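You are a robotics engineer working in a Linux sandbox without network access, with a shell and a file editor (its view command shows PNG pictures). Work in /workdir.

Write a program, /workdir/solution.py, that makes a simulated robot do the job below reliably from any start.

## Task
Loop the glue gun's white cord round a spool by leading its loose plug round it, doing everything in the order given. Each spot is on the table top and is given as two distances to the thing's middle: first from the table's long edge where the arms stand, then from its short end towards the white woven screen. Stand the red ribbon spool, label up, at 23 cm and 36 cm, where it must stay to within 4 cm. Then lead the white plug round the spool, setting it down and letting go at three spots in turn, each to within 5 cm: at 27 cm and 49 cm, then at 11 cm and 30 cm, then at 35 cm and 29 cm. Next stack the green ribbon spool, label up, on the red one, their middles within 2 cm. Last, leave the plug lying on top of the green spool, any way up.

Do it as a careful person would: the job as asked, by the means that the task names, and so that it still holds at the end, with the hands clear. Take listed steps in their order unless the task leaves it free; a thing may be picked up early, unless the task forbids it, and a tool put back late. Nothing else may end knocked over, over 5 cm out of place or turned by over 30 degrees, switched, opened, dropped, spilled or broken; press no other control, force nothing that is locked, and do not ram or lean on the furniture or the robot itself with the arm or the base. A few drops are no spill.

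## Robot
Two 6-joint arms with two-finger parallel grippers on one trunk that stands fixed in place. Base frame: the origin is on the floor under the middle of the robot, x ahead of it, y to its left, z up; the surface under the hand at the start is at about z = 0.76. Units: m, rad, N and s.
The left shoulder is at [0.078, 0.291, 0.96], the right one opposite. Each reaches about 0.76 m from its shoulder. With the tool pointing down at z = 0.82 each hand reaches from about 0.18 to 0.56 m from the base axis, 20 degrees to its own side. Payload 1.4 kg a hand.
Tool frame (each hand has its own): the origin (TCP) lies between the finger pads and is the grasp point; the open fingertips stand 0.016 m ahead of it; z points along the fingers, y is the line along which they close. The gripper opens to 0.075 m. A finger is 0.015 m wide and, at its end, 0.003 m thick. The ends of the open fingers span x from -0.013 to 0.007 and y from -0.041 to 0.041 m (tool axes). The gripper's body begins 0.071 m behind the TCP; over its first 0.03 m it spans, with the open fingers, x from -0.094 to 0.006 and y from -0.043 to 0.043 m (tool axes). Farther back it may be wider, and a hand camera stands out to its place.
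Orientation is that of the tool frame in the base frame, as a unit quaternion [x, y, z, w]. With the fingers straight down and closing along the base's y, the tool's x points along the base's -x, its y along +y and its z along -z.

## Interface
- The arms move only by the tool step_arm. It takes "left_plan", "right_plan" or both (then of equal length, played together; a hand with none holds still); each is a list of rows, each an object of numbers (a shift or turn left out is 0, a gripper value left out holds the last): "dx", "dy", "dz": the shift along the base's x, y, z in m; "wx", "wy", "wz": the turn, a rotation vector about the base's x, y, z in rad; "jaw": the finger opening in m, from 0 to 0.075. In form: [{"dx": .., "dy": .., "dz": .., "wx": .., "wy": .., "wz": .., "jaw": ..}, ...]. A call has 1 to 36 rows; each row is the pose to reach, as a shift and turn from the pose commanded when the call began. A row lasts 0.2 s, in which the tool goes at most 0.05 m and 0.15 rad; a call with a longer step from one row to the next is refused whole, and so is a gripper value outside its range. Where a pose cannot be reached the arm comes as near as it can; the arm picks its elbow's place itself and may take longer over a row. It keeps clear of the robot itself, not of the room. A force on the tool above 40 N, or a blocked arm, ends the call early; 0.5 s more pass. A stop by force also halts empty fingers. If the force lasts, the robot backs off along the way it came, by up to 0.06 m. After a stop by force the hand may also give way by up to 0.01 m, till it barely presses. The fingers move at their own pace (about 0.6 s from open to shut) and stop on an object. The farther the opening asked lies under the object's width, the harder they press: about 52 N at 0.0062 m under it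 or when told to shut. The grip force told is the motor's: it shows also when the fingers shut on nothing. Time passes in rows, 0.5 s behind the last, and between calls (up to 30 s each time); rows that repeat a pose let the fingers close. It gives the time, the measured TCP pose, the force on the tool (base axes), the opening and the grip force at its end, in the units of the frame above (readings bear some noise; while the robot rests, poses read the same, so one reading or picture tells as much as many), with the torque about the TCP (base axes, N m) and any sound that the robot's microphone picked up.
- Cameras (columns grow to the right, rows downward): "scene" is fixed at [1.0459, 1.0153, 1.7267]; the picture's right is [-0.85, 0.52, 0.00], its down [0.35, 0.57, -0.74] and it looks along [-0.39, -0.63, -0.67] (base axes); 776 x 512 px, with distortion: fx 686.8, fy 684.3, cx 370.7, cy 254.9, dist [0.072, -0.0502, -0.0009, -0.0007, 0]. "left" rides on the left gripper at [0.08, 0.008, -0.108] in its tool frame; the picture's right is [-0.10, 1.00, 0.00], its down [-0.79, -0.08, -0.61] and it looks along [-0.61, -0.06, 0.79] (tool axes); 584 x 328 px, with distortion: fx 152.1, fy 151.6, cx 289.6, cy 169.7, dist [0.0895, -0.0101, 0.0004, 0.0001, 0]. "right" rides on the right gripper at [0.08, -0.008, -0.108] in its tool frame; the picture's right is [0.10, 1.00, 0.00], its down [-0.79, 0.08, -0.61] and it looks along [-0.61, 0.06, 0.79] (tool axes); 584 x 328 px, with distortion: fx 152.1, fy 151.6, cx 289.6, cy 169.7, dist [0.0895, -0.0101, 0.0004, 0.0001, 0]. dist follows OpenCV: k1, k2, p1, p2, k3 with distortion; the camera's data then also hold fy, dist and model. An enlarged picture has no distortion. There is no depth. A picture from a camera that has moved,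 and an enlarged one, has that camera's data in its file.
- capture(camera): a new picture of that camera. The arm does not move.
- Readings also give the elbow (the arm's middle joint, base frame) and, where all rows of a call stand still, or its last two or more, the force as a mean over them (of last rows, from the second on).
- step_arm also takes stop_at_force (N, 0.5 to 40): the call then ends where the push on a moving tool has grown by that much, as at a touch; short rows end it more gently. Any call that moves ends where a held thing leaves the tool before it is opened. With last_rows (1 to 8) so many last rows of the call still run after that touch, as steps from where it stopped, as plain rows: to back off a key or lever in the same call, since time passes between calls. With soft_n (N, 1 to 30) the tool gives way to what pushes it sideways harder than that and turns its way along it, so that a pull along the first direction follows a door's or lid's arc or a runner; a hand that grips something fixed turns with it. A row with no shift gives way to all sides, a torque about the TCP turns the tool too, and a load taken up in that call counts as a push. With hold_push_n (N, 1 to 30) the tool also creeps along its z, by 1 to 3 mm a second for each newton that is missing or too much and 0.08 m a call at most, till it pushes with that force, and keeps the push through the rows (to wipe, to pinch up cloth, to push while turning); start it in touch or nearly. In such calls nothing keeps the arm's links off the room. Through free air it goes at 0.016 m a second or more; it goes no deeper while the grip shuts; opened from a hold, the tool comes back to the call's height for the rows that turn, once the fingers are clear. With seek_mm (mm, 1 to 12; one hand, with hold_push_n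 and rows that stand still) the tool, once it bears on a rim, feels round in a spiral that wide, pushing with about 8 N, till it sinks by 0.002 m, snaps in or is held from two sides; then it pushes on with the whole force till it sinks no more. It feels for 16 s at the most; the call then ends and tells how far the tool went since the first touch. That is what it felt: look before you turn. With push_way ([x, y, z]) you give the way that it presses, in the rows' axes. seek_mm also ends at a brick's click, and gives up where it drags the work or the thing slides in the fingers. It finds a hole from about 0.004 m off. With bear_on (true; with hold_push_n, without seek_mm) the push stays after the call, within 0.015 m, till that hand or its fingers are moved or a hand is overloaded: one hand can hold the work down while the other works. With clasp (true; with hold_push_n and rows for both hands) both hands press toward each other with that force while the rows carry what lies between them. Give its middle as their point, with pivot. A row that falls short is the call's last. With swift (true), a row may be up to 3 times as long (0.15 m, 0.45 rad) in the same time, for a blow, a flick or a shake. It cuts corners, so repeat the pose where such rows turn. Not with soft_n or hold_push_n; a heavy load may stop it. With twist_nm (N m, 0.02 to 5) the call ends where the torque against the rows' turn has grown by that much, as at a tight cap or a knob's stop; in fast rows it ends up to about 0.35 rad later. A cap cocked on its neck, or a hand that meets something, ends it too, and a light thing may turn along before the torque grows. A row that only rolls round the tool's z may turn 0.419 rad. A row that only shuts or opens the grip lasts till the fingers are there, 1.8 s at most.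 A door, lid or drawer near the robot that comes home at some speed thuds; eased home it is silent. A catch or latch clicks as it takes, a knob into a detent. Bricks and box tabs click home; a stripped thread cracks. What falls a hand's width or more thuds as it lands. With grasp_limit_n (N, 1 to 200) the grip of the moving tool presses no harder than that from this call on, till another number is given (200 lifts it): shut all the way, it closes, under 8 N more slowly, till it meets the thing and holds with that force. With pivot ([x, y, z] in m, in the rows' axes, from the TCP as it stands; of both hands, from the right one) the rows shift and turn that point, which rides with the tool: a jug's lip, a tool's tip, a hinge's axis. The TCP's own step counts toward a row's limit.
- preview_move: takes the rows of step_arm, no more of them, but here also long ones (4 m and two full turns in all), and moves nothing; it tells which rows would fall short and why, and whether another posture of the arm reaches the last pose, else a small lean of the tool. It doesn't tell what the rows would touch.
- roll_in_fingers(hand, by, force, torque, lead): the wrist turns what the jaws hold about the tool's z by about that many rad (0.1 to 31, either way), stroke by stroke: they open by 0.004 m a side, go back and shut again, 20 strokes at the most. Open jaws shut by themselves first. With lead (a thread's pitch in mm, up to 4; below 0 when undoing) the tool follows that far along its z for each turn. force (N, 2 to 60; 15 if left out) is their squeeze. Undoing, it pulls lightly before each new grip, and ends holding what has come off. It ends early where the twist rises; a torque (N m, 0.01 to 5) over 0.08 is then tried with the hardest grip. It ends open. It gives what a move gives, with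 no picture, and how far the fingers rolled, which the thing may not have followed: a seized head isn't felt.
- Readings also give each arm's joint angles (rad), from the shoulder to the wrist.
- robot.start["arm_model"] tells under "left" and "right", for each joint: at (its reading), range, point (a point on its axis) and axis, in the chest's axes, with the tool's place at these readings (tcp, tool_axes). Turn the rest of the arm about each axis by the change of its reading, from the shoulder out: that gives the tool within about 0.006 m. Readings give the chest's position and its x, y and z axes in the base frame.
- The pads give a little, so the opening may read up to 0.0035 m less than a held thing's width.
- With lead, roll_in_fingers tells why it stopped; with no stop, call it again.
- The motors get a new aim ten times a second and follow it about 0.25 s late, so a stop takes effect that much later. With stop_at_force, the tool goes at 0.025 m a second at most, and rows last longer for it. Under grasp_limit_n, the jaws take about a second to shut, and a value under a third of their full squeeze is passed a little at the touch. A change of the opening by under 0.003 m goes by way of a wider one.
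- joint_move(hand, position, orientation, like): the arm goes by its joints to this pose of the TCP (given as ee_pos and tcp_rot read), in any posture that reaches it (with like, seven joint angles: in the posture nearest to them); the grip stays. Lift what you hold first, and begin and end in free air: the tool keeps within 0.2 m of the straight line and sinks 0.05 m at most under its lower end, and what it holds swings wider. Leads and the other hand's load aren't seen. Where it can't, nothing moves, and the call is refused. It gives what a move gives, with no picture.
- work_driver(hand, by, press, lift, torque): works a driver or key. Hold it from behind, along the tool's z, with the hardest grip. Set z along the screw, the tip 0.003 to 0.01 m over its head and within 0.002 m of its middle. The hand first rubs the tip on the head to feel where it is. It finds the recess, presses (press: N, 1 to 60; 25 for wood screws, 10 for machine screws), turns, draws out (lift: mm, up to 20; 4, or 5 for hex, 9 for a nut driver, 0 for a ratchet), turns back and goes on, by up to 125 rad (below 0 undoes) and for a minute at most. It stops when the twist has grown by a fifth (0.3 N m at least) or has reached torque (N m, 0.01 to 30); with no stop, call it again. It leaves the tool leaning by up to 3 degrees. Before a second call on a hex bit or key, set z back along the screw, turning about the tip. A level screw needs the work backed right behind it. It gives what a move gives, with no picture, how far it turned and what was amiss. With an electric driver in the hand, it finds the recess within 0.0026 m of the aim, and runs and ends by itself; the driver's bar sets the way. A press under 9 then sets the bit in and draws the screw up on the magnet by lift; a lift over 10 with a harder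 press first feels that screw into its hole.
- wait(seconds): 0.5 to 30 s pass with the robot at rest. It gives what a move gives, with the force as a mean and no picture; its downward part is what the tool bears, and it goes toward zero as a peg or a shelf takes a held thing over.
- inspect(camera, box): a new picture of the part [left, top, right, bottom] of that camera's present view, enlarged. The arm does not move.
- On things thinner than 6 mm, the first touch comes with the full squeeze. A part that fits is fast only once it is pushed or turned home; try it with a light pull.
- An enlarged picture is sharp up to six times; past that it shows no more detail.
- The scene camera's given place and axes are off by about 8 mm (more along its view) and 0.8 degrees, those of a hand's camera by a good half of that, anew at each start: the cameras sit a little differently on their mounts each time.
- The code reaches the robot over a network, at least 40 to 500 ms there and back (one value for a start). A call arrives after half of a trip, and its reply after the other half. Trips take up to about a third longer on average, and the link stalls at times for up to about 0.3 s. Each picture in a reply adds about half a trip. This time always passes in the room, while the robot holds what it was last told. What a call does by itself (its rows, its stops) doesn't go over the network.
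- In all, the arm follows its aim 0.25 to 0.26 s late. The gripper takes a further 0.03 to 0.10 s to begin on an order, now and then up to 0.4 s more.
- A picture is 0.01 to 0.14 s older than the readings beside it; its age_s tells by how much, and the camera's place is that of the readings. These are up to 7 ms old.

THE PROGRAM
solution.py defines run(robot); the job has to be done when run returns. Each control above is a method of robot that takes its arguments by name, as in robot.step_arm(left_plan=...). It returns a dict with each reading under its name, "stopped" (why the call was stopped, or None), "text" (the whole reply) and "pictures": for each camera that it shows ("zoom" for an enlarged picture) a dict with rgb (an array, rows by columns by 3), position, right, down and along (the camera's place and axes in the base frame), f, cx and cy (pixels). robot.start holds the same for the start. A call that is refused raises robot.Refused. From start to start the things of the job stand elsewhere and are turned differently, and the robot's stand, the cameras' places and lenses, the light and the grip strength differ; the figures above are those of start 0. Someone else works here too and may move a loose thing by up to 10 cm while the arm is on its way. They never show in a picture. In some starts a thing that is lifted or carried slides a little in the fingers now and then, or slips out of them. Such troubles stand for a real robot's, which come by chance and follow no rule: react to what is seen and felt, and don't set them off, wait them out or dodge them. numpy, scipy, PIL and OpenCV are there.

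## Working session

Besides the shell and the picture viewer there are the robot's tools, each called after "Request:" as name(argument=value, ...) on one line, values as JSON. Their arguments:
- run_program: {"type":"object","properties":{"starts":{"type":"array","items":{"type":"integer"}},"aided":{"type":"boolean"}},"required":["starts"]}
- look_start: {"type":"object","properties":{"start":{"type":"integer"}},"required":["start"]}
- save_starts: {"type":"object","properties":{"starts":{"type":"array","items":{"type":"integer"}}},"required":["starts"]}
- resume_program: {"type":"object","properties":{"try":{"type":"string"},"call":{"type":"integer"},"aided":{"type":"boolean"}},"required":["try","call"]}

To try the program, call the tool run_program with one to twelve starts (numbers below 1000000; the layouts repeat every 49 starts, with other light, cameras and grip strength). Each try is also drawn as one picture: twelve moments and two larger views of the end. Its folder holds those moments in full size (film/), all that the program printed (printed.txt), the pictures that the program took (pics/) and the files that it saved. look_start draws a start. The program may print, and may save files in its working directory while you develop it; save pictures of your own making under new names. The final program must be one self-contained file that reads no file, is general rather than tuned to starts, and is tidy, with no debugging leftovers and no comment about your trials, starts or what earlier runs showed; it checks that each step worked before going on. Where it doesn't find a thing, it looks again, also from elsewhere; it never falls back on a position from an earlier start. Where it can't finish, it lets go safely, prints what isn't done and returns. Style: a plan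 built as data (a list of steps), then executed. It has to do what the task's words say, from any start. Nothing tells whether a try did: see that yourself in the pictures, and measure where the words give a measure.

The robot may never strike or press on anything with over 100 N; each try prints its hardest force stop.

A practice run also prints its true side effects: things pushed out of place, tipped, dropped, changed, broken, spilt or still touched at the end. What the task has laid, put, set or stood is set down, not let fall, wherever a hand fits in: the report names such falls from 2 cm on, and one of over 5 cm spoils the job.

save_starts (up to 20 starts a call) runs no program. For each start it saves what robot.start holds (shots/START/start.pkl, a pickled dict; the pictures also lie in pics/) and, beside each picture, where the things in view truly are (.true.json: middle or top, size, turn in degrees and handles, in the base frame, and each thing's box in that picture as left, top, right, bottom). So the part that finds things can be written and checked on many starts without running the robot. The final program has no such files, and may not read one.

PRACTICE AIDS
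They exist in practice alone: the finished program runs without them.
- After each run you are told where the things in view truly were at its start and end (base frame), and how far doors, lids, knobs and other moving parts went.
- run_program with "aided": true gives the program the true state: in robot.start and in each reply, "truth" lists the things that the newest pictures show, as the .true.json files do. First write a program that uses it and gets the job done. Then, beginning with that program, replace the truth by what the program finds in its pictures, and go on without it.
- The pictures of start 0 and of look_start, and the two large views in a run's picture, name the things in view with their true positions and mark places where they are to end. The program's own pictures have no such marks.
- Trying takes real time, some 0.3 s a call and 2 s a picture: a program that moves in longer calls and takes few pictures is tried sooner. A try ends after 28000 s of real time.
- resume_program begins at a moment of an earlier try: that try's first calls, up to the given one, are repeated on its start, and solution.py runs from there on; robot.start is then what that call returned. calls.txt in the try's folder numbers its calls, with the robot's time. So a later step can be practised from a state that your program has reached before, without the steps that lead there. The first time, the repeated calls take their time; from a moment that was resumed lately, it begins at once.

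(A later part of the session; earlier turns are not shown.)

```bash
cd /workdir && sed -n 530,1456p solution.py | head -c 29000
```

```text
        height, score = seen[0], scores.mean() - 0.13
    centre = (eyes + sights * (height - eyes[:, 2:]) / sights[:, 2:]).mean(0)
    return Plug(score, centre, rot) if score > PLUG_FAINT else None


# ---------------------------------------------------------------- moving

ROW_KEYS = ("dx", "dy", "dz", "wx", "wy", "wz")
HAND_BALLS = np.array([(0, 0, 0), (-0.015, 0, -0.04), (-0.07, 0, -0.08), (-0.015, 0, -0.08), (-0.044, 0, -0.12),
                       (0.04, 0, -0.11), (0.08, 0, -0.108)])
BALLS = np.array([0.03, 0.045, 0.08, 0.065, 0.045, 0.02, 0.03, 0.045, 0.05, 0.04, 0.04])


def outside(a, b):
    """Distance from a corner-shaped solid, given the distances beyond its two faces; negative inside it."""
    return np.hypot(np.maximum(a, 0), np.maximum(b, 0)) + np.minimum(np.maximum(a, b), 0)


def tool_rotation(bearing, pitch, yaw, roll):
    """Tool orientation from the arm's bearing and its wrist angles; all zero is fingers down, camera behind."""
    bearing, pitch, yaw, roll = np.broadcast_arrays(bearing, pitch, yaw, roll)
    lean = Rotation.from_euler("ZYX", np.stack([bearing, -pitch, yaw], -1).reshape(-1, 3)).as_matrix()
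    return (lean @ np.diag([-1.0, 1.0, -1.0]) @ turn_z(roll.ravel() * 1.0)).reshape(roll.shape + (3, 3))


def hand_outline(opening):
    """Points on the outside of the fingers, the gripper's body and the camera, in the tool frame."""
    fingers = [(x, side * (opening / 2 + thick), z) for side in (-1, 1)
               for z, thick, xs in ((0.016, 0.003, (-0.013, 0.007)), (-0.01, 0.007, (-0.025, 0.007)),
                                    (-0.04, 0.016, (-0.05, -0.02, 0.007)), (-0.065, 0.026, (-0.06, -0.03, 0.007)))
               for x in xs]
    body = [(x, y, z) for x, z in ((-0.094, -0.065), (-0.094, -0.1), (-0.085, -0.14), (0.007, -0.071))
            for y in np.linspace(-0.06, 0.06, 5)]
    camera = [np.array([0.08, 0.0, -0.108]) + d for d in np.r_[np.eye(3), -np.eye(3)] * [0.017, 0.025, 0.017]]
    return np.array(fingers + body + camera + [(0.04, 0.0, -0.11)])


def hand_solids(opening):
    """Convex solids that cover the fingers and the gripper's body, in the tool frame."""
    cuts = ((0.017, 0.004, -0.007), (-0.004, 0.008, -0.017), (-0.03, 0.02, -0.035), (-0.052, 0.03, -0.06), (-0.071, 0.03, -0.09))
    solids = [[(x, y, z) for x in (-0.094, 0.008) for y in (-0.062, 0.062) for z in (-0.06, -0.1)]]
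    for side in (-1, 1):
        for pair in zip(cuts, cuts[1:]):
            solids.append([(x, side * (opening / 2 + y), z) for z, thick, back in pair
                           for x in (back, 0.008) for y in (-0.001, thick)])
    return np.array(solids)


class Reach:
    """Closed-form kinematics of one arm, from the robot's own description of it."""

    def __init__(self, model, chest):
        joints = [0, 1, 3, 4, 5, 6]
        points, axes = np.array(model["point"])[joints] + chest, np.array(model["axis"])[joints]
        tcp, rot = np.array(model["tcp"]) + chest, np.array(model["tool_axes"]).T
        wrist = points[5] + axes[5] * ((points[4] - points[5]) @ axes[5])
        self.base = at_height(points[0], points[1, 2])
        self.stand_off = gap(points[1], self.base)
        self.links = np.linalg.norm(np.diff([*points[1:4], wrist], axis=0), axis=1)
        self.wrist = rot.T @ (wrist - tcp)
        ranges = np.array(model["range"])[joints[1:]]
        self.limits = ranges + (self.joints(tcp, rot)[0] - np.array(model["at"])[joints[1:]])[:, None]
        self.limits[3:] = np.diff(ranges[3:]) / 2 * [-1, 1]

    def wrist_angles(self, pos, rot):
        """Bearing, pitch, yaw and roll, as tool_rotation takes them."""
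        z, x = rot[..., 2], rot[..., 0]
        out = unit((pos + rot @ self.wrist - self.base) * FLAT)
        pitch = np.arctan2((z * out).sum(-1), -z[..., 2])
        yaw = np.arcsin(np.clip((z * np.cross(UP, out)).sum(-1), -1, 1))
        back = -out * np.cos(pitch)[..., None] - UP * np.sin(pitch)[..., None]
        roll = np.arctan2((np.cross(back, x) * z).sum(-1), (back * x).sum(-1))
        return np.stack([heading(out), pitch, yaw, roll], -1)

    def joints(self, pos, rot):
        """Shoulder, elbow and the three wrist joints for tool poses, and the span from shoulder to wrist."""
        _, pitch, yaw, roll = np.moveaxis(self.wrist_angles(pos, rot), -1, 0)
        upper, fore, link = self.links
        wrist = pos + rot @ self.wrist
        out = gap(wrist, self.base) - self.stand_off - link * np.sin(pitch)
        rise = wrist[..., 2] - self.base[2] + link * np.cos(pitch)
        span = np.hypot(out, rise)
        bend = np.arccos(np.clip((span ** 2 - upper ** 2 - fore ** 2) / (2 * upper * fore), -1, 1))
        shoulder = np.arctan2(out, rise) - np.arctan2(fore * np.sin(bend), upper + fore * np.cos(bend))
        return np.stack([shoulder, bend, np.pi - pitch - shoulder - bend, yaw, roll], -1), span

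    def spare(self, pos, rot):
        """Reach left over at these tool poses; negative where a pose is out of reach or near a joint's end."""
        q, span = self.joints(pos, rot)
        free = ((q > self.limits[:, 0] + 0.08) & (q < self.limits[:, 1] - 0.08)).all(-1)
        free &= (abs(q[..., 3]) < 0.9) & (span > 0.15)
        return np.where(free, self.links[:2].sum() - span, -1.0)

    def ease(self, pos, rot, spare):
        """These poses, changed as far as the arm's length, its wrist and the robot's body demand."""
        for _ in range(8):
            q, span = self.joints(pos, rot)
            bearing, pitch, yaw, roll = self.wrist_angles(pos, rot).T
            pos = pos + np.outer(np.maximum(0.008 - self.room(pos, rot), 0.0), [0.7, 0.0, 0.3])
            pos = pos - np.maximum(span - self.links[:2].sum() + spare, 0.0)[:, None] * turn_z(bearing)[..., 0]
            pitch = pitch + 0.6 * np.clip(q[:, 2] - self.limits[2, 1] + 0.08, 0.0, 0.3)
            rot = tool_rotation(bearing, pitch, np.clip(yaw, -0.95, 0.95), np.clip(roll, *self.limits[4] * 0.97))
        return pos, rot

    def between(self, pos, rot, step):
        """Poses a row apart on the way from the first of these through the others, turning by the wrist's own angles."""
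        places = np.c_[pos, self.wrist_angles(pos, rot)]
        fine = tool_rotation(*np.linspace(places[:-1, 3:], places[1:, 3:], 11).T)
        turns = 10 * np.arccos(np.clip(((fine[:, 1:] * fine[:, :-1]).sum((2, 3)) - 1) / 2, -1, 1)).max(1)
        counts = np.maximum(np.linalg.norm(np.diff(pos, axis=0), axis=1) / step, turns / 0.14).astype(int) + 1
        way = np.concatenate([np.linspace(a, b, count + 1)[1:] for a, b, count in zip(places, places[1:], counts)])
        return way[:, :3], tool_rotation(*way[:, 3:].T)

    def balls(self, pos, rot):
        """Centres of the balls (radii in BALLS) that cover the hand and the forearm at these poses."""
        shoulder = self.joints(pos, rot)[0][..., :1]
        pitch = self.wrist_angles(pos, rot)[..., 1:2]
        wrist = pos + rot @ self.wrist
        out = unit((wrist - self.base) * FLAT)
        elbow = self.base + self.stand_off * out + self.links[0] * (np.sin(shoulder) * out + np.cos(shoulder) * UP)
        joint = wrist - self.links[2] * (np.sin(pitch) * out - np.cos(pitch) * UP)
        arm = np.stack([wrist, joint, 0.67 * joint + 0.33 * elbow, 0.33 * joint + 0.67 * elbow], -2)
        return np.concatenate([pos[..., None, :] + HAND_BALLS @ np.swapaxes(rot, -1, -2), arm], -2)

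    def room(self, pos, rot):
        """How far the hand stays from the robot's plinth and from the foot of its own arm."""
        balls = self.balls(pos, rot)
        plinth = outside(balls[..., 0] - PLINTH_X, balls[..., 2] - PLINTH_Z)
        foot = outside(gap(balls, self.base) - 0.055, balls[..., 2] - self.base[2])
        return np.minimum((np.minimum(plinth, foot) - BALLS).min(-1), gap(pos + rot @ self.wrist, self.base) - 0.06)

    def facing(self, pos, pitch=0.0, roll=0.0):
        """The orientation that leans the fingers outwards by pitch at this place."""
        rot = tool_rotation(heading(pos - self.base), pitch, 0.0, roll)
        return tool_rotation(heading(pos + rot @ self.wrist - self.base), pitch, 0.0, roll)


class Hand:
    """One arm with its gripper and camera."""

    def __init__(self, link, name):
        start = link.robot.start
        self.link, self.name, self.bias = link, name, np.zeros(3)
        self.reach = Reach(start["arm_model"][name], np.array(start["chest position"]))
        self.aim = self.pose()
        self.lens = View(start["pictures"][name])
        pos, rot = self.aim
        self.mount = rot.T @ (self.lens.position - pos), self.lens.axes @ rot
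        self.shifts = []

    def pose(self):
        reading = self.link.reading
        return reading[f"{self.name}_ee_pos"] - self.bias, Rotation.from_quat(reading[f"{self.name}_tcp_rot"]).as_matrix()

    def correct(self, error):
        """Allow from now on for an error in the places that this hand measures."""
        self.bias, self.reach.base = self.bias + error, self.reach.base - error
        self.aim = self.aim[0] - error, self.aim[1]

    def opening(self):
        return self.link.reading[f"{self.name}_opening"]

    def send(self, rows, **options):
        """Play rows that start from the present aim; False if they were stopped or fell short."""
        reading = self.link.reading = self.link.robot.step_arm(**{f"{self.name}_plan": rows}, **options)
        short = re.search(r"out of reach.*?row (\d+).*?short by ([\d.]+) m and ([\d.]+) rad", reading["text"])
        if short and not reading["stopped"]:
            played = np.array([[row.get(key, 0.0) for key in ROW_KEYS] for row in [{}, *rows[:int(short[1])]]])
            last, step = np.reshape([played[-1], played[-1] - played[-2]], (2, 2, 3))
            missed = np.minimum(np.float64(short.group(2, 3)) / (np.linalg.norm(step, axis=1) + 1e-9), 1.0)
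            shift, turn = last - missed[:, None] * step
            self.aim = self.aim[0] + shift, Rotation.from_rotvec(turn).as_matrix() @ self.aim[1]
        elif reading["stopped"] or "out of reach" in reading["text"]:
            self.aim = self.pose()
        else:
            return True
        return False

    def way(self, poses, step, spare=0.008):
        """Places and orientations a step apart from the present aim through the poses, kept within the arm's means."""
        return self.reach.ease(*self.reach.between(*map(np.array, zip(self.aim, *poses)), step), spare)

    def follow(self, poses, step=0.015, jaw=None, spare=0.008):
        """Move through the poses, or near them; False if the move was stopped or fell short."""
        way = zip(self.aim, *zip(*self.way(poses, step, spare)))
        way = list(zip(*self.reach.between(*map(np.array, way), 0.048)))
        way.append(way[-1])
        while way:
            batch, way = way[:36], way[36:]
            pos, rot = map(np.array, zip(*batch))
            values = np.c_[pos - self.aim[0], Rotation.from_matrix(rot @ self.aim[1].T).as_rotvec()]
            grip = {} if jaw is None else {"jaw": jaw}
            if not self.send([dict(zip(ROW_KEYS, row), **grip) for row in values.tolist()]):
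                return False
            self.aim = batch[-1]
        return True

    def error(self, pos, rot):
        now_pos, now_rot = self.pose()
        return pos - now_pos, Rotation.from_matrix(rot @ now_rot.T)

    def shift(self, by, step=0.01):
        return self.follow([(self.aim[0] + by, self.aim[1])], step, spare=0.003)

    def settle(self, pos, rot, tolerance=(0.003, 0.003, 0.003), tries=4):
        """Correct the aim until the readings agree with the pose, within a tolerance along each tool axis."""
        for attempt in range(tries + 1):
            shift, turn = self.error(pos, rot)
            off = abs(shift @ rot) > tolerance
            if not off.any() and turn.magnitude() < 0.04:
                return True
            aim = self.aim[0] + 0.8 * rot @ (shift @ rot * np.where(off, 1.0, 0.5))
            if attempt == tries or np.linalg.norm(aim - pos) > 0.025:
                return False
            self.follow([(aim, turn.as_matrix() @ self.aim[1])], 0.01, spare=0.003)

    def travel(self, pos, rot, jaw=None):
        """Go to a pose, or near it, by way of the free air over the things on the table."""
        def raised(pos, rot):
            lowest = (pos[:, None] + hand_outline(OPEN) @ np.swapaxes(rot, 1, 2))[..., 2].min(1)
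            return pos + np.outer(np.maximum(TRAVEL_Z - lowest, 0.0), UP), rot

        far = gap(self.aim[0], pos) > 0.04 or self.error(pos, rot)[1].magnitude() > 0.3
        for _ in range(3 * far):
            ends = raised(*map(np.array, zip(self.aim, (pos, rot))))
            over = zip(*raised(*self.reach.between(*ends, 0.04)))
            if self.follow([next(zip(*ends)), *over], 0.046, jaw):
                break
            # If the robot's own body bars the way, the hand steps away from that and sets out again.
            if "robot's body" not in self.link.reading["text"] or not self.shift(np.array([0.015, 0.0, 0.015])):
                return False
        return self.follow([(pos, rot)], 0.025, jaw)

    def play(self):
        """How far the joints' friction can hold the hand above its aim: the more, the farther the arm is stretched."""
        return np.interp(gap(self.aim[0], self.reach.base), (0.45, 0.72), (0.0, 0.01))

    def touch_down(self, level, doubt, press=0.008):
        """Lower the hand towards a level until it, or what it holds, bears on something; returns the height of that."""
        self.shift(UP * min(level + doubt - self.pose()[0][2], 0.0), 0.008)
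        heights = [np.inf, self.pose()[0][2]]
        for _ in range(20):
            self.shift(-0.004 * UP)
            now = self.pose()[0][2]
            if now < level - 2 * doubt or (heights[-2] - now < 0.0025 and self.aim[0][2] < now - self.play() - press):
                break
            heights.append(now)
        self.shift(UP * max(now - self.play() - 0.003 - self.aim[0][2], 0.0))
        return now

    def set_jaw(self, opening, force=None):
        return self.send([{"jaw": opening}] * 2, **({"grasp_limit_n": force} if force else {}))

    def look(self, point=None, radius=None):
        """A picture from the hand camera; enlarged round a point if one is given."""
        pos, rot = self.pose()
        if point is None:
            picture = self.link.robot.capture(camera=self.name)["pictures"][self.name]
        else:
            self.lens.position, self.lens.axes = pos + rot @ self.mount[0], self.mount[1] @ rot.T
            picture = self.link.enlarge(self.name, self.lens, point, radius)
            if self.opening() > 0.05:
                shift = camera_shift(View(picture, -self.bias), pos, rot, self.opening())
                if shift is not None:
                    self.shifts.append(shift)
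        view = View(picture, rot @ np.median(self.shifts or [np.zeros(3)], axis=0) - self.bias)
        view.hide(pos + hand_solids(self.opening()) @ rot.T)
        return view


class Link:
    """The robot and its latest readings."""

    def __init__(self, robot):
        self.robot, self.reading = robot, robot.start

    def enlarge(self, camera, lens, point, radius):
        """An enlarged picture of a ball round the point."""
        sight = unit(point - lens.position)
        side = unit(np.cross(sight, lens.axes[1]))
        pixels = lens.project(point + radius * np.array([side, -side, np.cross(sight, side), np.cross(side, sight)]))
        middle, half = pixels.mean(0), np.ptp(pixels, axis=0) / 2
        half = lens.size / 2 * np.clip((2 * half / lens.size).max(), 1 / 6, 0.9)
        middle = np.clip(middle, half, lens.size - half)
        box = np.r_[np.ceil(middle - half), np.floor(middle + half)].astype(int).tolist()
        return self.robot.inspect(camera=camera, box=box)["pictures"]["zoom"]


# ---------------------------------------------------------------- the job

SPOOL_GRIP, SPOOL_FORCE = 0.011, 20  # how far under its top a spool is gripped, and how hard
PLUG_GRIP, PLUG_FORCE, PLUG_WIDTHS = np.array([-0.003, 0.0, 0.0]), 30, (0.018, 0.06)
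PIN_TIP_WIDTH = 0.044  # a wider grip has caught the tip of one pin, and is taken again a little higher
STACK_Z = TABLE_Z + 2 * SPOOL_HEIGHT
Carry = namedtuple("Carry", "cost hand grasp rots")


class Unfinished(Exception):
    """A step could not be done."""


def clearance(pos, rot, obstacles):
    """Least distance from the open hand to the table and to upright cylinders, less a margin that grows behind the fingers."""
    outline = hand_outline(OPEN)
    points, behind = pos[..., None, :] + outline @ np.swapaxes(rot, -1, -2), np.maximum(-outline[:, 2], 0)
    least = points[..., 2] - TABLE_Z - 0.1 * behind
    for top, radius in obstacles:
        margin = 0.006 + np.minimum(0.3 * behind, 0.02)
        least = np.minimum(least, outside(gap(points, top) - radius, points[..., 2] - top[2]) - margin)
    return least.min(-1)


def strain(hand, pos, rot, obstacles):
    """How awkward these poses are for a hand: 0 if easy, 10 or more if it can't take them."""
    spare = hand.reach.spare(pos, rot)
    cost = np.where(spare > 0.004, 20 * np.maximum(0.03 - spare, 0), 10.0)
    cost += 100 * np.maximum(0.002 - clearance(pos, rot, obstacles), 0)
    return cost + 100 * np.maximum(0.015 - hand.reach.room(pos, rot), 0)


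def back_off(rot):
    """The way out from a grip: back along the fingers and a little upwards."""
    return 0.02 * UP - 0.035 * rot[..., 2]


class Workplace:
    """The two hands, the table's measures and what is known of the things on it."""

    def __init__(self, robot):
        self.link = Link(robot)
        self.hands = [Hand(self.link, name) for name in ("left", "right")]
        self.corner = self.table_axes = None
        self.spools, self.plug, self.failed_grasps = {}, None, []

    def mistrust(self, hand, rot):
        """A cost for orientations like those in which this hand has lately failed to grip."""
        return sum(0.7 * ((rot * old).sum((-1, -2)) > 2.8) for user, old in self.failed_grasps if user is hand)

    def spot(self, from_edge, from_end, height=0.0):
        return self.corner + np.array([from_edge, from_end]) @ self.table_axes + height * UP

    def obstacles(self, but=None):
        found = [(top, SPOOL_RADIUS) for colour, top in self.spools.items() if colour != but]
        if self.plug and but != "plug":
            found.append((self.plug.centre + 0.015 * UP, 0.025))
        return found

    def nearer_hand(self, point):
        return min(self.hands, key=lambda hand: gap(hand.reach.base, point))

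    def park(self, hand):
        place = at_height(hand.reach.base * [1, 1.5, 1] + [0.16, 0, 0], 1.0)
        if np.linalg.norm(hand.aim[0] - place) > 0.05:
            hand.travel(place, hand.reach.facing(place, 0.2), OPEN)

    def take_turn(self, hand):
        for other in self.hands:
            if other is not hand:
                self.park(other)

    def clear_hands(self):
        """Set down and let go of whatever is still held, and take both hands out of the way."""
        for hand in self.hands:
            if PLUG_WIDTHS[0] < hand.opening() < OPEN - 0.003:
                hand.touch_down(TABLE_Z + 0.026, 0.012)
                hand.set_jaw(OPEN)
            self.park(hand)

    def overlook(self, hand, point, side=0.0, unlike=None):
        """Bring a hand to where its camera looks steeply down on a point so far to its side, at an angle to an earlier view."""
        pitch, roll, ahead = grid(np.arange(-0.2, 1.1, 0.1), np.arange(-1.2, 1.21, 0.3), (0.02, 0.035))
        rots = tool_rotation(heading(point - hand.reach.base), pitch, 0.0, roll)
        pos = point - np.einsum("nij,jn->ni", rots, np.broadcast_arrays(ahead, side, 0.096))
        pos[:, 2] = np.maximum(pos[:, 2], max([TABLE_Z] + [top[2] for top, _ in self.obstacles()]) + 0.05)
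        sights = unit(pos + rots @ hand.mount[0] - point)
        cost = strain(hand, pos, rots, []) - 5 * sights[:, 2] + 0.4 * abs(roll) + 2 * np.maximum(-pitch, 0)
        if unlike:
            cost += 10 * np.maximum(0.58 - np.linalg.norm(sights - unit(unlike.position - point), axis=1), 0)
        best = cost.argmin()
        self.take_turn(hand)
        hand.travel(pos[best], rots[best], OPEN)

    def check_cameras(self):
        """Let each hand camera see its own fingertips a few times, against different parts of the table."""
        for hand in self.hands[::-1]:
            self.take_turn(hand)
            place = np.array([0.34, hand.reach.base[1] / 2, 0.93])
            for roll in (0.0, 0.4, -0.4, 0.8, -0.8, 0.2, -0.2):
                if len(hand.shifts) < 3:
                    hand.travel(place, hand.reach.facing(place, 0.0, roll), OPEN)
                    hand.look(hand.pose()[0], 0.05)

    def measure_edge(self, hand, inward, places):
        """Find an edge from above, looking along it, then measure it with the fingers close over it."""
        along = np.cross(UP, inward) * (1 if inward[1] else -1)
        rot = tool_rotation(heading(along), 0.0, 0.0, 0.0)
        for place in places:
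            hand.travel(place, rot, OPEN)
            rough = table_edge(hand.look(), inward, place + 0.1 * along, 0.25)
            if rough is None:
                continue
            over = place - rough[1] * ((place - rough[0]) @ rough[1] - 0.04)
            hand.travel(at_height(over, TABLE_Z + 0.06), rot)
            edge = table_edge(hand.look(), inward, over + 0.03 * along, 0.14)
            if edge is not None:
                return over - edge[1] * ((over - edge[0]) @ edge[1]), edge[1]
        raise Unfinished("the table's edges were not found")

    def measure_table(self):
        hand = self.hands[0]
        self.take_turn(hand)
        places = np.array([[0.4, 0.4, 0.95], [0.34, 0.52, 0.98], [0.45, 0.3, 0.98]])
        on_end, from_end = self.measure_edge(hand, -np.eye(3)[1], places)
        places = on_end * [0, 1, 0] + np.array([[0.28, -0.33, 0.95], [0.34, -0.25, 1.0], [0.24, -0.4, 1.0]])
        on_edge, inward = self.measure_edge(hand, np.eye(3)[0], places)
        inward = unit(inward + np.cross(UP, from_end))
        self.table_axes = np.array([inward, np.cross(inward, UP)])
        self.corner = at_height(on_edge + self.table_axes[1] * ((on_end - on_edge) @ self.table_axes[1]), TABLE_Z)


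class SpoolWork(Workplace):
    """Finding and moving the spools."""

    def search_views(self):
        """Pictures of the whole work place: the fixed camera's first, then the hands' from several places."""
        yield View(self.link.robot.capture(camera="scene")["pictures"]["scene"])
        for spot in ((0.2, 0.6), (0.22, 0.3), (0.34, 0.5), (0.3, 0.15), (0.12, 0.45), (0.3, 0.75)):
            place = self.spot(*spot, 0.19)
            hand = self.nearer_hand(place)
            self.take_turn(hand)
            hand.travel(place, hand.reach.facing(place, 0.15), OPEN)
            yield hand.look()

    def search_spool(self, colour):
        """Look for a spool from one place after another, and make sure of it from close by."""
        for view in self.search_views():
            rough = spot_spool(view, colour, self.spot(0.27, 0.45, SPOOL_HEIGHT), (0.3, 0.45))
            if rough is not None:
                hand = self.nearer_hand(rough)
                self.overlook(hand, rough)
                self.spools[colour] = rough
                if self.see_spool(hand, colour, wide=True) is not None:
                    return
        raise Unfinished(f"the {colour} spool was not found")

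    def see_spool(self, hand, colour, wide=False):
        """Measure a spool with the hand camera where it stands now: the middle of its top, or None if it is lost."""
        last = self.spools.pop(colour)
        for attempt in range(wide, 2):
            guess = spot_spool(hand.look(), colour, last, 0.16) if attempt else last
            for _ in range(2):
                top = None if guess is None else measure_spool(hand.look(guess, 0.06), colour, guess)
                if top is not None and gap(top, guess) < 0.025:
                    self.spools[colour] = top
                    return top
                guess = top
        return None

    def study_spool(self, hand, colour):
        """Take a hand over a spool and measure it; search for it if it is not there."""
        for _ in range(3):
            if colour not in self.spools:
                self.search_spool(colour)
            self.overlook(hand, self.spools[colour])
            if self.see_spool(hand, colour) is not None:
                return self.spools[colour]
        raise Unfinished(f"the {colour} spool could not be measured")

    def match_hands(self, colour):
        """Let both hands measure one spool, and take it that the truth lies between their measures."""
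        for _ in range(3):
            tops = np.array([self.study_spool(hand, colour) for hand in self.hands[::-1]])
            if gap(*tops) < 0.05:
                self.spools[colour] = tops.mean(0)
                for hand, top in zip(self.hands[::-1], tops):
                    hand.correct((top - tops.mean(0)) * FLAT)
                return
        raise Unfinished("the two hands' measures do not agree")

    def plan_spool(self, colour, goal):
        """The hand and its orientations for taking the spool and for standing its top at goal, or None."""
        best = (5.0, None)
        lean, toward = np.meshgrid(np.arange(0, 0.9, 0.04), np.arange(-1.2, 1.21, 0.15), indexing="ij")
        for hand in self.hands:
            ends = []
            for top in (self.spools[colour], goal):
                rot = tool_rotation(heading(top - hand.reach.base) + toward, lean, 0.0, 0.0)
                pos = top - SPOOL_GRIP * UP + np.zeros_like(rot[..., 0])
                others = [other for other in self.obstacles(colour) if gap(other[0], top) > 0.03]
                cost = 0.4 * abs(toward) + np.maximum(*(strain(hand, pos + z * UP, rot, others) for z in (0.0, 0.05)))
                cost += 10 * (hand.reach.spare(pos + 0.04 * UP, rot) < 0.012) + self.mistrust(hand, rot)
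                ends.append((cost.min(1), rot[np.arange(len(rot)), cost.argmin(1)]))
            total = ends[0][0] + ends[1][0] + lean[:, 0] + gap(self.spools[colour], hand.reach.base)
            if total.min() < best[0]:
                best = (total.min(), (hand, ends[0][1][total.argmin()], ends[1][1][total.argmin()]))
        return best[1]

    def hover_over(self, hand, colour, rot):
        """Measure a spool from just above with the hand so turned; True if it is about where it was thought."""
        thought = self.spools[colour]
        self.take_turn(hand)
        hand.travel(thought + 0.05 * UP, rot, OPEN)
        top = self.see_spool(hand, colour)
        return top is not None and gap(top, thought) < 0.04

    def take_spool(self, hand, colour, rot):
        """Try to grip a spool, and keep in mind how that went; True if the hand holds it."""
        held = self.hover_over(hand, colour, rot) and self.grip_spool(hand, colour, rot)
        self.failed_grasps = [] if held else self.failed_grasps + [(hand, rot)]
        return held

    def grip_spool(self, hand, colour, rot):
        """Centre the open fingers over the spool, lower them round it and shut them; True if they hold it."""
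        planned = top = self.spools[colour]
        if hand.reach.spare(top + np.outer([-SPOOL_GRIP, 0.03], UP), np.array([rot, rot])).min() < 0.01:
            return False
        for _ in range(5):
            hover = top + 0.028 * UP
            if np.linalg.norm(hover - hand.pose()[0]) > 0.012:
                hand.follow([(hover, rot)], 0.015)
            hand.settle(hover, rot, (0.004, 0.0008, 0.005))
            top = self.see_spool(hand, colour)
            if top is None or gap(top, planned) > 0.03:
                return False
            off = (top - hand.pose()[0]) * FLAT @ rot
            if abs(off[1]) < 0.0013 and abs(off[0]) < 0.005:
                break
        if abs(off[1]) > 0.0025 or abs(off[0]) > 0.008:
            return False
        grip = top - SPOOL_GRIP * UP
        hand.shift((grip - hand.pose()[0]) * UP, 0.008)
        for _ in range(3):
            short = (grip - hand.pose()[0])[2]
            if short > -0.003 or hand.aim[0][2] < grip[2] - 0.018:
                break
            hand.shift(short * UP)
        if hand.pose()[0][2] < grip[2] + 0.008:
            if hand.set_jaw(0.0, SPOOL_FORCE) and hand.opening() > 2 * SPOOL_RADIUS - 0.006:
                return True
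            hand.set_jaw(OPEN)
        hand.follow([(top + 0.05 * UP, rot)], 0.015)
        return False

    def carry_spool(self, hand, colour, goal, put, base=None):
        """Carry the gripped spool no higher than need be and stand it with its top at goal.

        A spool that it is to stand on is looked at on the way; if that has moved, this one is stood beside it.
        """
        start, (pos, rot) = self.spools[colour], hand.pose()
        held = rot.T @ (start - pos
```

```bash
cd /workdir && sed -n '/def carry_spool/,$p' src/e_job.py
```

```text
    def carry_spool(self, hand, colour, goal, put, base=None):
        """Carry the gripped spool no higher than need be and stand it with its top at goal.

        A spool that it is to stand on is looked at on the way; if that has moved, this one is stood beside it.
        """
        start, (pos, rot) = self.spools[colour], hand.pose()
        held = rot.T @ (start - pos)
        passed = [top[2] for top, radius in self.obstacles(colour) if gap_to_way(top, start, goal) < radius + 0.055]
        lift = max(start[2], goal[2], *np.add(passed, SPOOL_HEIGHT)) + (0.036 if passed else 0.02) - start[2] + pos[2]
        hand.follow([(at_height(pos, lift), hand.aim[1])], 0.015)
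        if base and gap(start, goal) > 0.12:
            beside = goal + 0.1 * put[:, 1] * np.sign((start - goal) @ put[:, 1]) - 0.04 * put[:, 0]
            if hand.follow([(at_height(beside, lift), put)], 0.02):
                top = self.see_spool(hand, base)
                if top is None or gap(top, goal) > 0.03:
                    goal = start
        end = goal - put @ held
        if hand.opening() > SPOOL_RADIUS:
            hand.follow([(at_height(end, lift), put)], 0.02)
        if hand.opening() > SPOOL_RADIUS:
            hand.settle(at_height(end, lift), put, (0.003, 0.003, 0.01))
            hand.touch_down(end[2], 0.009)
        hand.set_jaw(OPEN)
        pos, rot = hand.pose()
        self.spools[colour] = at_height(pos + rot @ held, goal[2])
        hand.follow([(hand.aim[0] + 0.075 * UP, hand.aim[1])], 0.012)
        return self.see_spool(hand, colour)

    def stand_spool(self, colour, spot, tolerance):
        """Move a spool until it is seen to stand at a spot; from one hand to the other if neither reaches both ends."""
        goal = self.spot(*spot, SPOOL_HEIGHT)
        for _ in range(8):
            if colour not in self.spools:
                self.search_spool(colour)
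            if gap(self.spools[colour], goal) < tolerance and abs(self.spools[colour] - goal)[2] < SPOOL_HEIGHT / 2:
                return gap(self.spools[colour], goal)
            relays = [self.spot(a, b, SPOOL_HEIGHT) for a in (0.2, 0.12) for b in (0.36, 0.26, 0.46)]
            free = [relay for relay in relays if all(gap(relay, top) > 0.09 for top, _ in self.obstacles())]
            plans = ((target, self.plan_spool(colour, target)) for target in [goal] + free)
            target, plan = next((pair for pair in plans if pair[1]), (None, None))
            if plan is None:
                raise Unfinished(f"the {colour} spool is out of reach")
            hand, take, put = plan
            note("PLAN", colour, hand.name, np.degrees(np.arccos(np.clip(-take[2, 2], -1, 1))))
            if self.take_spool(hand, colour, take):
                self.carry_spool(hand, colour, target, put)
        raise Unfinished(f"the {colour} spool would not stand in its place")

    def stack_offset(self, hand):
        """From the green spool's middle to the red one's under it, seen aslant; None if they don't show so stacked."""
        for back in (0.06, 0.1):
            if "green" not in self.spools or self.spools["green"][2] < STACK_Z - 0.02:
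                return None
            top = self.spools["green"]
            place = top + 0.05 * UP - back * unit((top - hand.reach.base) * FLAT)
            self.take_turn(hand)
            hand.travel(place, hand.reach.facing(place, 0.3), OPEN)
            if self.see_spool(hand, "green") is not None:
                foot = self.spools["green"] - (2 * SPOOL_HEIGHT - 0.003) * UP
                found = measure_foot(hand.look(foot + 0.02 * UP, 0.07), "red", foot)
                note_foot(self, foot, found)
                if found is not None and gap(found, foot) < 0.04:
                    self.spools["red"] = self.spools["green"] + found - foot - SPOOL_HEIGHT * UP
                    return found - foot
        return None

    def stack_spools(self, spot, aside):
        """Stand the green spool on the red one at its spot, until they are seen to be so."""
        hand = self.hands[0]
        for attempt in range(7):
            offset = self.stack_offset(hand)
            if offset is not None and gap(self.spools["red"], self.spot(*spot)) < 0.026:
                if gap(offset, 0.0) < (0.011 if attempt < 3 else 0.016):
                    return gap(offset, 0.0)
                plan = self.plan_spool("green", self.spools["green"] + offset)
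                if plan and self.take_spool(plan[0], "green", plan[1]):
                    self.carry_spool(plan[0], "green", self.spools["green"] + offset, plan[1])
                continue
            self.stand_spool("green", aside, 0.12)
            self.study_spool(hand, "red")
            self.stand_spool("red", spot, 0.015)
            plan = self.plan_spool("green", self.spools["red"] + SPOOL_HEIGHT * UP)
            if plan is None:
                self.stand_spool("green", aside, 0.03)
            elif self.hover_over(plan[0], "red", plan[2]) and self.take_spool(plan[0], "green", plan[1]):
                base = "red" if attempt < 3 else None
                self.carry_spool(plan[0], "green", self.spools["red"] + SPOOL_HEIGHT * UP, plan[2], base)
        raise Unfinished("the green spool would not stand on the red one")


class Job(SpoolWork):
    """Finding and moving the plug, and the job as a whole."""

    def __init__(self, robot):
        super().__init__(robot)
        self.plug_seen_by = self.plug_start = self.easy_heading = None
        self.second_look = False

    def plug_level(self):
        return self.plug.centre[2] - plug_height(self.plug.rot, self.plug.centre[2] - 0.03)

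    def locate_plug(self, hand, guess, within):
        """Measure the plug from two places with a hand's camera; True if both pictures show it near the guess."""
        levels = [TABLE_Z] + sorted(top[2] for top in self.spools.values() if gap(top, guess) < within + 0.02)[-1:]
        side, self.plug_seen_by = 0.07 * np.sign(hand.reach.base[1]), None
        self.overlook(hand, guess, -side)
        first = hand.look(guess, within + 0.035)
        found = [(level, find_plug(first, guess, within, level)) for level in levels]
        note_plugs(self, "FIND", first, [plugs[0] for _, plugs in found])
        found = [(level, plugs) for level, plugs in found if plugs[0].score > PLUG_FAINT]
        if not found:
            return False
        middle = np.mean([plugs[0].centre for _, plugs in found], axis=0)
        for place, aside in ((middle, side), (guess + [0.0, 0.04, 0.0], -side)):
            self.overlook(hand, place, aside, first)
            second = hand.look(middle, 0.045 + 0.02 * len(found))
            agreed = [agreed_plug([first, second], [plugs, find_plug(second, plugs[0].centre, 0.03, level)], level, levels[-1])
                      for level, plugs in found]
            note_plugs(self, "PLUG", second, agreed)
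            agreed = [plug for plug in agreed if plug and not any(
                gap(plug.centre, top) < SPOOL_RADIUS and plug.centre[2] < top[2] - 0.02 for top in self.spools.values())]
            if agreed:
                self.plug, self.plug_seen_by = max(agreed, key=lambda plug: plug.score), hand
            if agreed or max(plugs[0].score for _, plugs in found) < PLUG_CLEAR:
                break
        return bool(agreed)

    def search_plug(self, hand=None):
        """Look for the plug where it was last, then over the table outwards from there, then near there again."""
        last = self.plug.centre if self.plug else self.spot(0.4, 0.48, 0.025)
        if self.plug and self.locate_plug(hand or self.nearer_hand(last), last, 0.05):
            return
        spots = [self.spot(a, b, 0.025) for a, b in zip(*grid(np.arange(0.06, 0.55, 0.12), np.arange(0.06, 0.85, 0.12)))]
        tops = [top + 0.025 * UP for top in self.spools.values()]
        spots = sorted([at_height(last, TABLE_Z + 0.025)] + spots + tops, key=lambda spot: gap(spot, last))
        for spot in spots + spots[:6]:
            if self.locate_plug(self.nearer_hand(spot), spot, 0.08):
                return
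        raise Unfinished("the plug was not found")

    def find_things(self):
        self.search_spool("green")
        self.search_spool("red")
        self.search_plug()
        self.plug_start, self.plug_seen_by = self.plug.centre, None

    def plug_grip(self):
        """The point at which to grip the plug as it lies, and the level direction in which the fingers close."""
        _, centre, rot = self.plug
        side = unit(np.cross(UP, rot[:, 1]) if abs(rot[2, 1]) < 0.7 else rot[:, 0] * FLAT)
        middle = centre + side * (plug_extent(rot, side) - plug_extent(rot, -side)) / 2
        return middle + UP * np.clip(self.plug_level() + 0.028 - centre[2], 0.0, 0.012), side

    def plug_way(self, places):
        """The grip's places for carrying the plug: up from where it lies, then a little above each of these."""
        grip = self.plug_grip()[0]
        first = at_height(grip, max(places[0][2], self.plug_level()))
        return np.array([first, *places]) + (grip[2] - self.plug.centre[2] + plug_extent(self.plug.rot, -UP) + 0.018) * UP

    def plan_carry(self, hand, places, turns):
        """The best grasp and orientations for carrying the plug over these places, turning it as told."""
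        (grip, side), way, obstacles = self.plug_grip(), self.plug_way(places), self.obstacles("plug")
        flip, lean = grid([0, np.pi], np.arange(-1.2, 1.21, 0.1))
        square = tool_rotation(heading(side) + np.pi / 2 + flip, 0, 0, 0)
        square = Rotation.from_rotvec(np.outer(lean, side)).as_matrix() @ square
        twist, tip = grid(np.r_[-1.1, -0.8, np.arange(-0.5, 0.51, 0.1), 0.8, 1.1], np.arange(-0.8, 0.81, 0.1))
        skews = Rotation.from_rotvec(np.outer(twist, UP) + np.outer(tip, np.cross(side, UP)))
        grasps = skews.as_matrix()[None] @ square[:, None]
        pos = grip - grasps @ PLUG_GRIP + max(TABLE_Z - self.plug_level(), 0.0) * UP
        take = np.maximum(*(strain(hand, pos + part * back_off(grasps), grasps, obstacles) for part in (0.0, 0.8)))
        # Round a plug that lies half rolled over, the fingers tip with it, so that they pass above its pins.
        rolled = np.arctan2(-self.plug.rot[2, 0], self.plug.rot[2, 2])
        skew = np.hypot(twist, tip - np.sign(rolled) * np.interp(abs(rolled), (0.4, 0.6, 1.0, 1.12), (0.0, 0.25, 0.25, 0.0)))
        take += skew + 2 * np.clip(skew - 0.3, 0.0, 0.25) + self.mistrust(hand, grasps)

        extra = np.arange(-2.4, 2.41, 0.15)
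        angles = np.r_[0.0, turns] + np.outer(extra, np.linspace(0, 1, len(way) + 1)[1:])
        rots = turn_z(angles)[None] @ square[:, None, None]
        strains = strain(hand, way - rots @ PLUG_GRIP, rots, obstacles)
        put = strains[..., -1] + 0.1 * np.minimum(strains[..., :-1], 3).sum(-1) + 0.8 * extra ** 2
        rolls = hand.reach.wrist_angles(way - rots @ PLUG_GRIP, rots)[..., 3]
        put += np.where((abs(np.diff(rolls)) < 2.5).all(-1), 0.0, np.inf)
        jump = abs(hand.reach.wrist_angles(pos, grasps)[..., 3, None] - rolls[:, None, :, 0]) > 2.5
        total = np.where(jump, np.inf, take[:, :, None] + put[:, None] + 0.4 * abs(lean)[:, None, None])
        i, j, k = np.unravel_index(total.argmin(), total.shape)
        note("  plan", hand.name, total.min(), np.degrees([lean[i], twist[j], tip[j], extra[k]]).round())
        return Carry(total.min(), hand, grasps[i, j], rots[i, k])

    def choose_carry(self, places, turns):
        """The easiest carry by either hand, planned on that hand's own measure of the plug."""
        if self.plug_seen_by is None:
            self.search_plug()
        carries = [self.plan_carry(hand, places, turns) for hand in self.hands]
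        for carry in sorted(carries, key=lambda carry: carry.cost + 0.2 * (carry.hand is not self.plug_seen_by)):
            if carry.hand is not self.plug_seen_by:
                self.search_plug(carry.hand)
                carry = self.plan_carry(carry.hand, places, turns)
            if carry.cost < 10:
                return carry
        raise Unfinished("the plug is out of reach")

    def follow_plug(self, hand, within, doubt):
        """Renew the plug's place from where the hand stands now; True if it shows there, lying as before."""
        view = hand.look(self.plug.centre, within + 0.035)
        plug = track_plug(view, self.plug, within, self.plug_level())
        note_plug(self, "TRACK", view, plug)
        if plug.score < PLUG_FAINT / 2 or angle_between(plug.rot, self.plug.rot) > min(0.15 + 3 * plug.score, 0.6):
            return False
        self.plug = self.plug._replace(centre=view.nearest(plug.centre, self.plug.centre, np.array(doubt), 0.007))
        return True

    def grip_plug(self, hand, rot):
        """Bring the fingers round the plug's body, feel for the table beside it and shut them; True if they hold it."""
        def hover(distance):
            grip = self.plug_grip()[0] - rot @ PLUG_GRIP
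            return at_height(grip, max(grip[2], level - tips + 0.001)) + distance * back_off(rot)

        planned, level, self.plug_seen_by = self.plug.centre, self.plug_level(), None
        tips = (hand_outline(OPEN) @ rot.T)[:, 2].min()
        self.take_turn(hand)
        hand.travel(hover(1.5), rot, OPEN)
        seen = self.follow_plug(hand, 0.04, (0.011, 0.011, 0.013))
        self.second_look = not self.second_look and (not seen or gap(self.plug.centre, planned) > 0.035)
        if self.second_look:
            return False
        hand.follow([(hover(0.8), rot)], spare=0.003)
        hand.settle(hover(0.8), rot, (0.005, 0.004, 0.006), 3)
        if level < TABLE_Z + 0.015:
            level = np.clip((TABLE_Z + self.plug_level()) / 2, TABLE_Z - 0.01, TABLE_Z + 0.01)
            hand.shift(at_height(hover(0.0), level + 0.018 - tips) - hand.pose()[0])
            level = min(hand.touch_down(level + 0.005 - tips, 0.012, 0.014) + tips, TABLE_Z + 0.024)
        self.plug = self.plug._replace(centre=self.plug.centre + (level - 0.002 - self.plug_level()) * UP)
        self.follow_plug(hand, 0.025, (0.008, 0.008, 0.004))
        for rise in (0.0, 0.007):
            place = hover(0.0) + rise * UP
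            if gap(place, hand.pose()[0]) > 0.005:
                # Pushed sideways on the table, the hand would stick and later jump: it comes down afresh instead.
                hand.shift(place + 0.018 * UP - hand.pose()[0])
                hand.settle(place + 0.01 * UP, rot, (0.005, 0.004, 0.005), 1)
            hand.shift(place - hand.pose()[0])
            hand.settle(place, rot, (0.003, 0.004, 0.003), 3)
            shut = hand.set_jaw(0.0, PLUG_FORCE)
            note("  opening", hand.opening(), hand.pose()[0] - hover(0.0), "level", level - TABLE_Z)
            if rise or hand.opening() < PIN_TIP_WIDTH:
                break
            hand.set_jaw(OPEN)
        if shut and PLUG_WIDTHS[0] < hand.opening() < PLUG_WIDTHS[1]:
            note_inhand(self, hand, "grip")
            return True
        self.failed_grasps.append((hand, rot))
        self.let_go(hand)
        return False

    def let_go(self, hand):
        """Open the fingers slowly, so that the plug settles between them, and draw them back."""
        if hand.opening() > PLUG_WIDTHS[0]:
            hand.send([{"jaw": opening} for opening in np.repeat(np.arange(hand.opening() + 0.004, OPEN, 0.004), 2).tolist() + [OPEN]])
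        hand.set_jaw(OPEN)
        hand.follow([(hand.aim[0] + 1.7 * back_off(hand.aim[1]), hand.aim[1])])

    def pass_over(self, hand, pose):
        """Take the hand that holds the plug to a pose, rising on the way as far as it must to miss the spools."""
        (pos, rot), rises = hand.way([pose], 0.02), np.arange(0, 0.1, 0.005)
        free = clearance(pos + rises[:, None, None] * UP, rot, self.obstacles("plug")) > 0.002
        hand.follow(list(zip(pos + np.outer(ndimage.maximum_filter1d(rises[free.argmax(0)], 3), UP), rot)), 0.025)

    def carry_plug(self, carry, places, relative=False):
        """Carry the plug over these places and set it down at the last; returns how many of them it got to.

        Relative places were measured together with the plug, and are corrected as its place is.
        """
        hand, planned, reached = carry.hand, self.plug.centre, -1
        if not self.grip_plug(hand, carry.grasp):
            return 0
        way = self.plug_way(places) + relative * (self.plug.centre - planned) * FLAT
        hand.shift((0.02 + 3 * hand.play()) * UP)
        for pose in zip(way - carry.rots @ PLUG_GRIP + np.outer(np.arange(len(way)) == 0, 3 * hand.play() * UP), carry.rots):
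            self.pass_over(hand, pose)
            note_way(self, hand, reached + 1, pose)
            if hand.opening() < PLUG_WIDTHS[0]:
                self.plug = self.plug._replace(centre=at_height(hand.pose()[0], TABLE_Z + 0.025))
                break
            reached += 1
        else:
            self.failed_grasps = []
            hand.settle(*pose, (0.004, 0.004, 0.01), 2)
            note_inhand(self, hand, "over")
            hand.touch_down(pose[0][2] - 0.018, 0.01)
            self.plug = self.plug._replace(centre=at_height(hand.pose()[0], places[-1][2] + 0.025))
        note_held(self, hand)
        self.let_go(hand)
        return max(reached, 0)

    def lead_plug(self, spot, route):
        """Lead the plug along a route (spots, heights and turns in degrees) until it is seen lying at the spot."""
        goal = self.spot(*spot)
        places, turns = [self.spot(*row[:3]) for row in route], np.radians([row[3] for row in route])
        for attempt in range(12):
            carry = self.choose_carry(places, turns)
            done = self.carry_plug(carry, places)
            self.search_plug(carry.hand)
            miss = (goal - self.plug.centre) * FLAT
            note("  miss", miss)
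            if done < len(places):
                places, turns = places[done:], turns[done:] - np.r_[0, turns][done]
            elif gap(miss, 0.0) < min(0.022 + 0.003 * attempt, 0.04) and self.plug_level() < TABLE_Z + 0.02:
                if self.easy_heading is None:
                    self.easy_heading = heading(self.plug.rot[:, 1]) - 0.35
                return gap(miss, 0.0)
            else:
                lift = (0.06 if gap_to_way(self.spools["red"], self.plug.centre, goal) < 0.07 else 0.0) * UP
                places, turns = [goal + 0.03 * unit(miss) + lift, goal + 0.012 * unit(miss)], np.zeros(2)
        raise Unfinished("the plug would not stay at its spot")

    def plug_on_top(self, within):
        top = self.spools["green"]
        return gap(self.plug.centre, top) < within and self.plug.centre[2] > top[2] - 0.012

    def plug_stays(self, hand, within):
        """True if the plug is seen well on the green spool or, where it can't be made out, hides much of its label."""
        found = self.locate_plug(hand, self.plug.centre, 0.04)
        top = self.see_spool(hand, "green")
        if top is None:
            top = self.study_spool(hand, "green")
        note("  on top?", self.plug.centre - top, self.plug_level(), found, label_hidden(hand.look(top, 0.06), "green", top))
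        if not found:
            return label_hidden(hand.look(top, 0.06), "green", top) > 0.25
        overhang = max(top[2] - 0.012 - self.plug_level(), 0.0)
        return self.plug_on_top(within - overhang / 2)

    def lay_plug(self, spot, aside, rest):
        """Lay the plug on the stack, after drawing slack into the cord, until it is seen to stay there."""
        retreat, drift = [(*rest, 0.1, 0), (*rest, 0.0, 0)], 0.0
        for attempt in range(8):
            if self.plug_seen_by is None:
                self.search_plug()
            top = self.spools["green"]
            if gap(self.plug.centre, top) < 0.085 and (self.plug.rot[2, 1] < -0.87 or not self.plug_on_top(0.04)):
                # It hangs over the rim or has slid off: lay it afresh, aiming a little the other way.
                drift = unit((self.plug.centre - top) * FLAT)
                self.lead_plug(rest, retreat)
            pull = unit((self.plug_start - top) * FLAT)
            turn = np.clip(wrap(self.easy_heading - heading(self.plug.rot[:, 1])), -0.8, 0.8) if attempt == 0 else 0.0
            # Let go, the plug yields to the cord's pull and, if it stands upright on its pins, tips towards its sleeve.
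            tipping = (self.plug.rot[2, 2] > 0.7) * np.interp(self.plug.rot[2, 1], (-0.45, -0.1), (-0.5, 1.0))
            sway = pull + drift + tipping * unit(turn_z(turn) @ self.plug.rot[:, 1] * FLAT)
            route = np.array([(self.plug.centre - top) * FLAT + 0.07 * UP, 0.1 * UP - 0.08 * pull, 0.01 * UP - 0.007 * sway, -0.007 * sway])
            carry = self.choose_carry(top + route, [0.0, turn, turn, turn])
            on_top = self.plug_on_top(0.06)
            if on_top or self.hover_over(carry.hand, "green", carry.rots[-1]):
                self.carry_plug(carry, self.spools["green"] + route, on_top)
            if self.study_spool(carry.hand, "green")[2] < STACK_Z - 0.02:
                self.study_spool(carry.hand, "red")
            offset = self.stack_offset(carry.hand)
            if offset is None or gap(offset, 0.0) > 0.017 or gap(self.spools["red"], self.spot(*spot)) > 0.029:
                self.search_plug()
                if gap(self.plug.centre, [self.spot(*spot), *self.spools.values()]).min() < 0.085:
                    self.lead_plug(rest, retreat)
                self.stack_spools(spot, aside)
            elif self.plug_stays(carry.hand, min(0.026 + 0.002 * attempt, 0.032)):
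                return
        raise Unfinished("the plug would not stay on the green spool")


# Spots: from the table's long edge and from its short end. Routes add the plug's height and its turn in degrees.
# The springy cord would push the light spool off its spot, so the routes round it lift the cord clear of it.
RED_SPOT, HANDOVER_SPOT, ASIDE_SPOT = (0.23, 0.36), (0.16, 0.4), (0.24, 0.08)
PLUG_SPOTS = [(0.27, 0.49), (0.11, 0.30), (0.35, 0.29)]
PLAN = [
    ("check how the hand cameras sit", Job.check_cameras, {}),
    ("measure the table", Job.measure_table, {}),
    ("find the spools and the plug", Job.find_things, {}),
    ("stand the green spool between the hands", Job.stand_spool, dict(colour="green", spot=HANDOVER_SPOT, tolerance=0.04)),
    ("match the hands' measures", Job.match_hands, dict(colour="green")),
    ("stand the green spool out of the cord's way", Job.stand_spool, dict(colour="green", spot=ASIDE_SPOT, tolerance=0.04)),
    ("stand the red spool at its spot", Job.stand_spool, dict(colour="red", spot=RED_SPOT, tolerance=0.012)),
    ("lead the plug to the first spot", Job.lead_plug, dict(spot=PLUG_SPOTS[0], route=[
        (0.31, 0.5, 0.01, 0), (0.2, 0.51, 0.01, -5), (0.26, 0.495, 0.0, -15)])),
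    ("lead the plug to the second spot", Job.lead_plug, dict(spot=PLUG_SPOTS[1], route=[
        (0.13, 0.45, 0.16, -10), (0.06, 0.28, 0.14, -25), (0.105, 0.295, 0.11, -25), (0.107, 0.3, 0.0, -25)])),
    ("lead the plug to the third spot", Job.lead_plug, dict(spot=PLUG_SPOTS[2], route=[
        (0.11, 0.28, 0.18, 0), (0.23, 0.21, 0.16, -5), (0.365, 0.27, 0.1, -10), (0.353, 0.287, 0.0, -10)])),
    ("stack the green spool on the red one", Job.stack_spools, dict(spot=RED_SPOT, aside=ASIDE_SPOT)),
    ("lay the plug on the green spool", Job.lay_plug, dict(spot=RED_SPOT, aside=ASIDE_SPOT, rest=PLUG_SPOTS[2])),
]


def run(robot):
    job = Job(robot)
    for done, (name, step, details) in enumerate(PLAN):
        try:
            miss = step(job, **details)
        except (Unfinished, robot.Refused) as trouble:
            print(f"Stopped: {trouble}. Not done: {'; '.join(left for left, _, _ in PLAN[done:])}.")
            break
        print(f"Done: {name}." if miss is None else f"Done: {name}, seen {100 * miss:.1f} cm off.")
    job.clear_hands()
```

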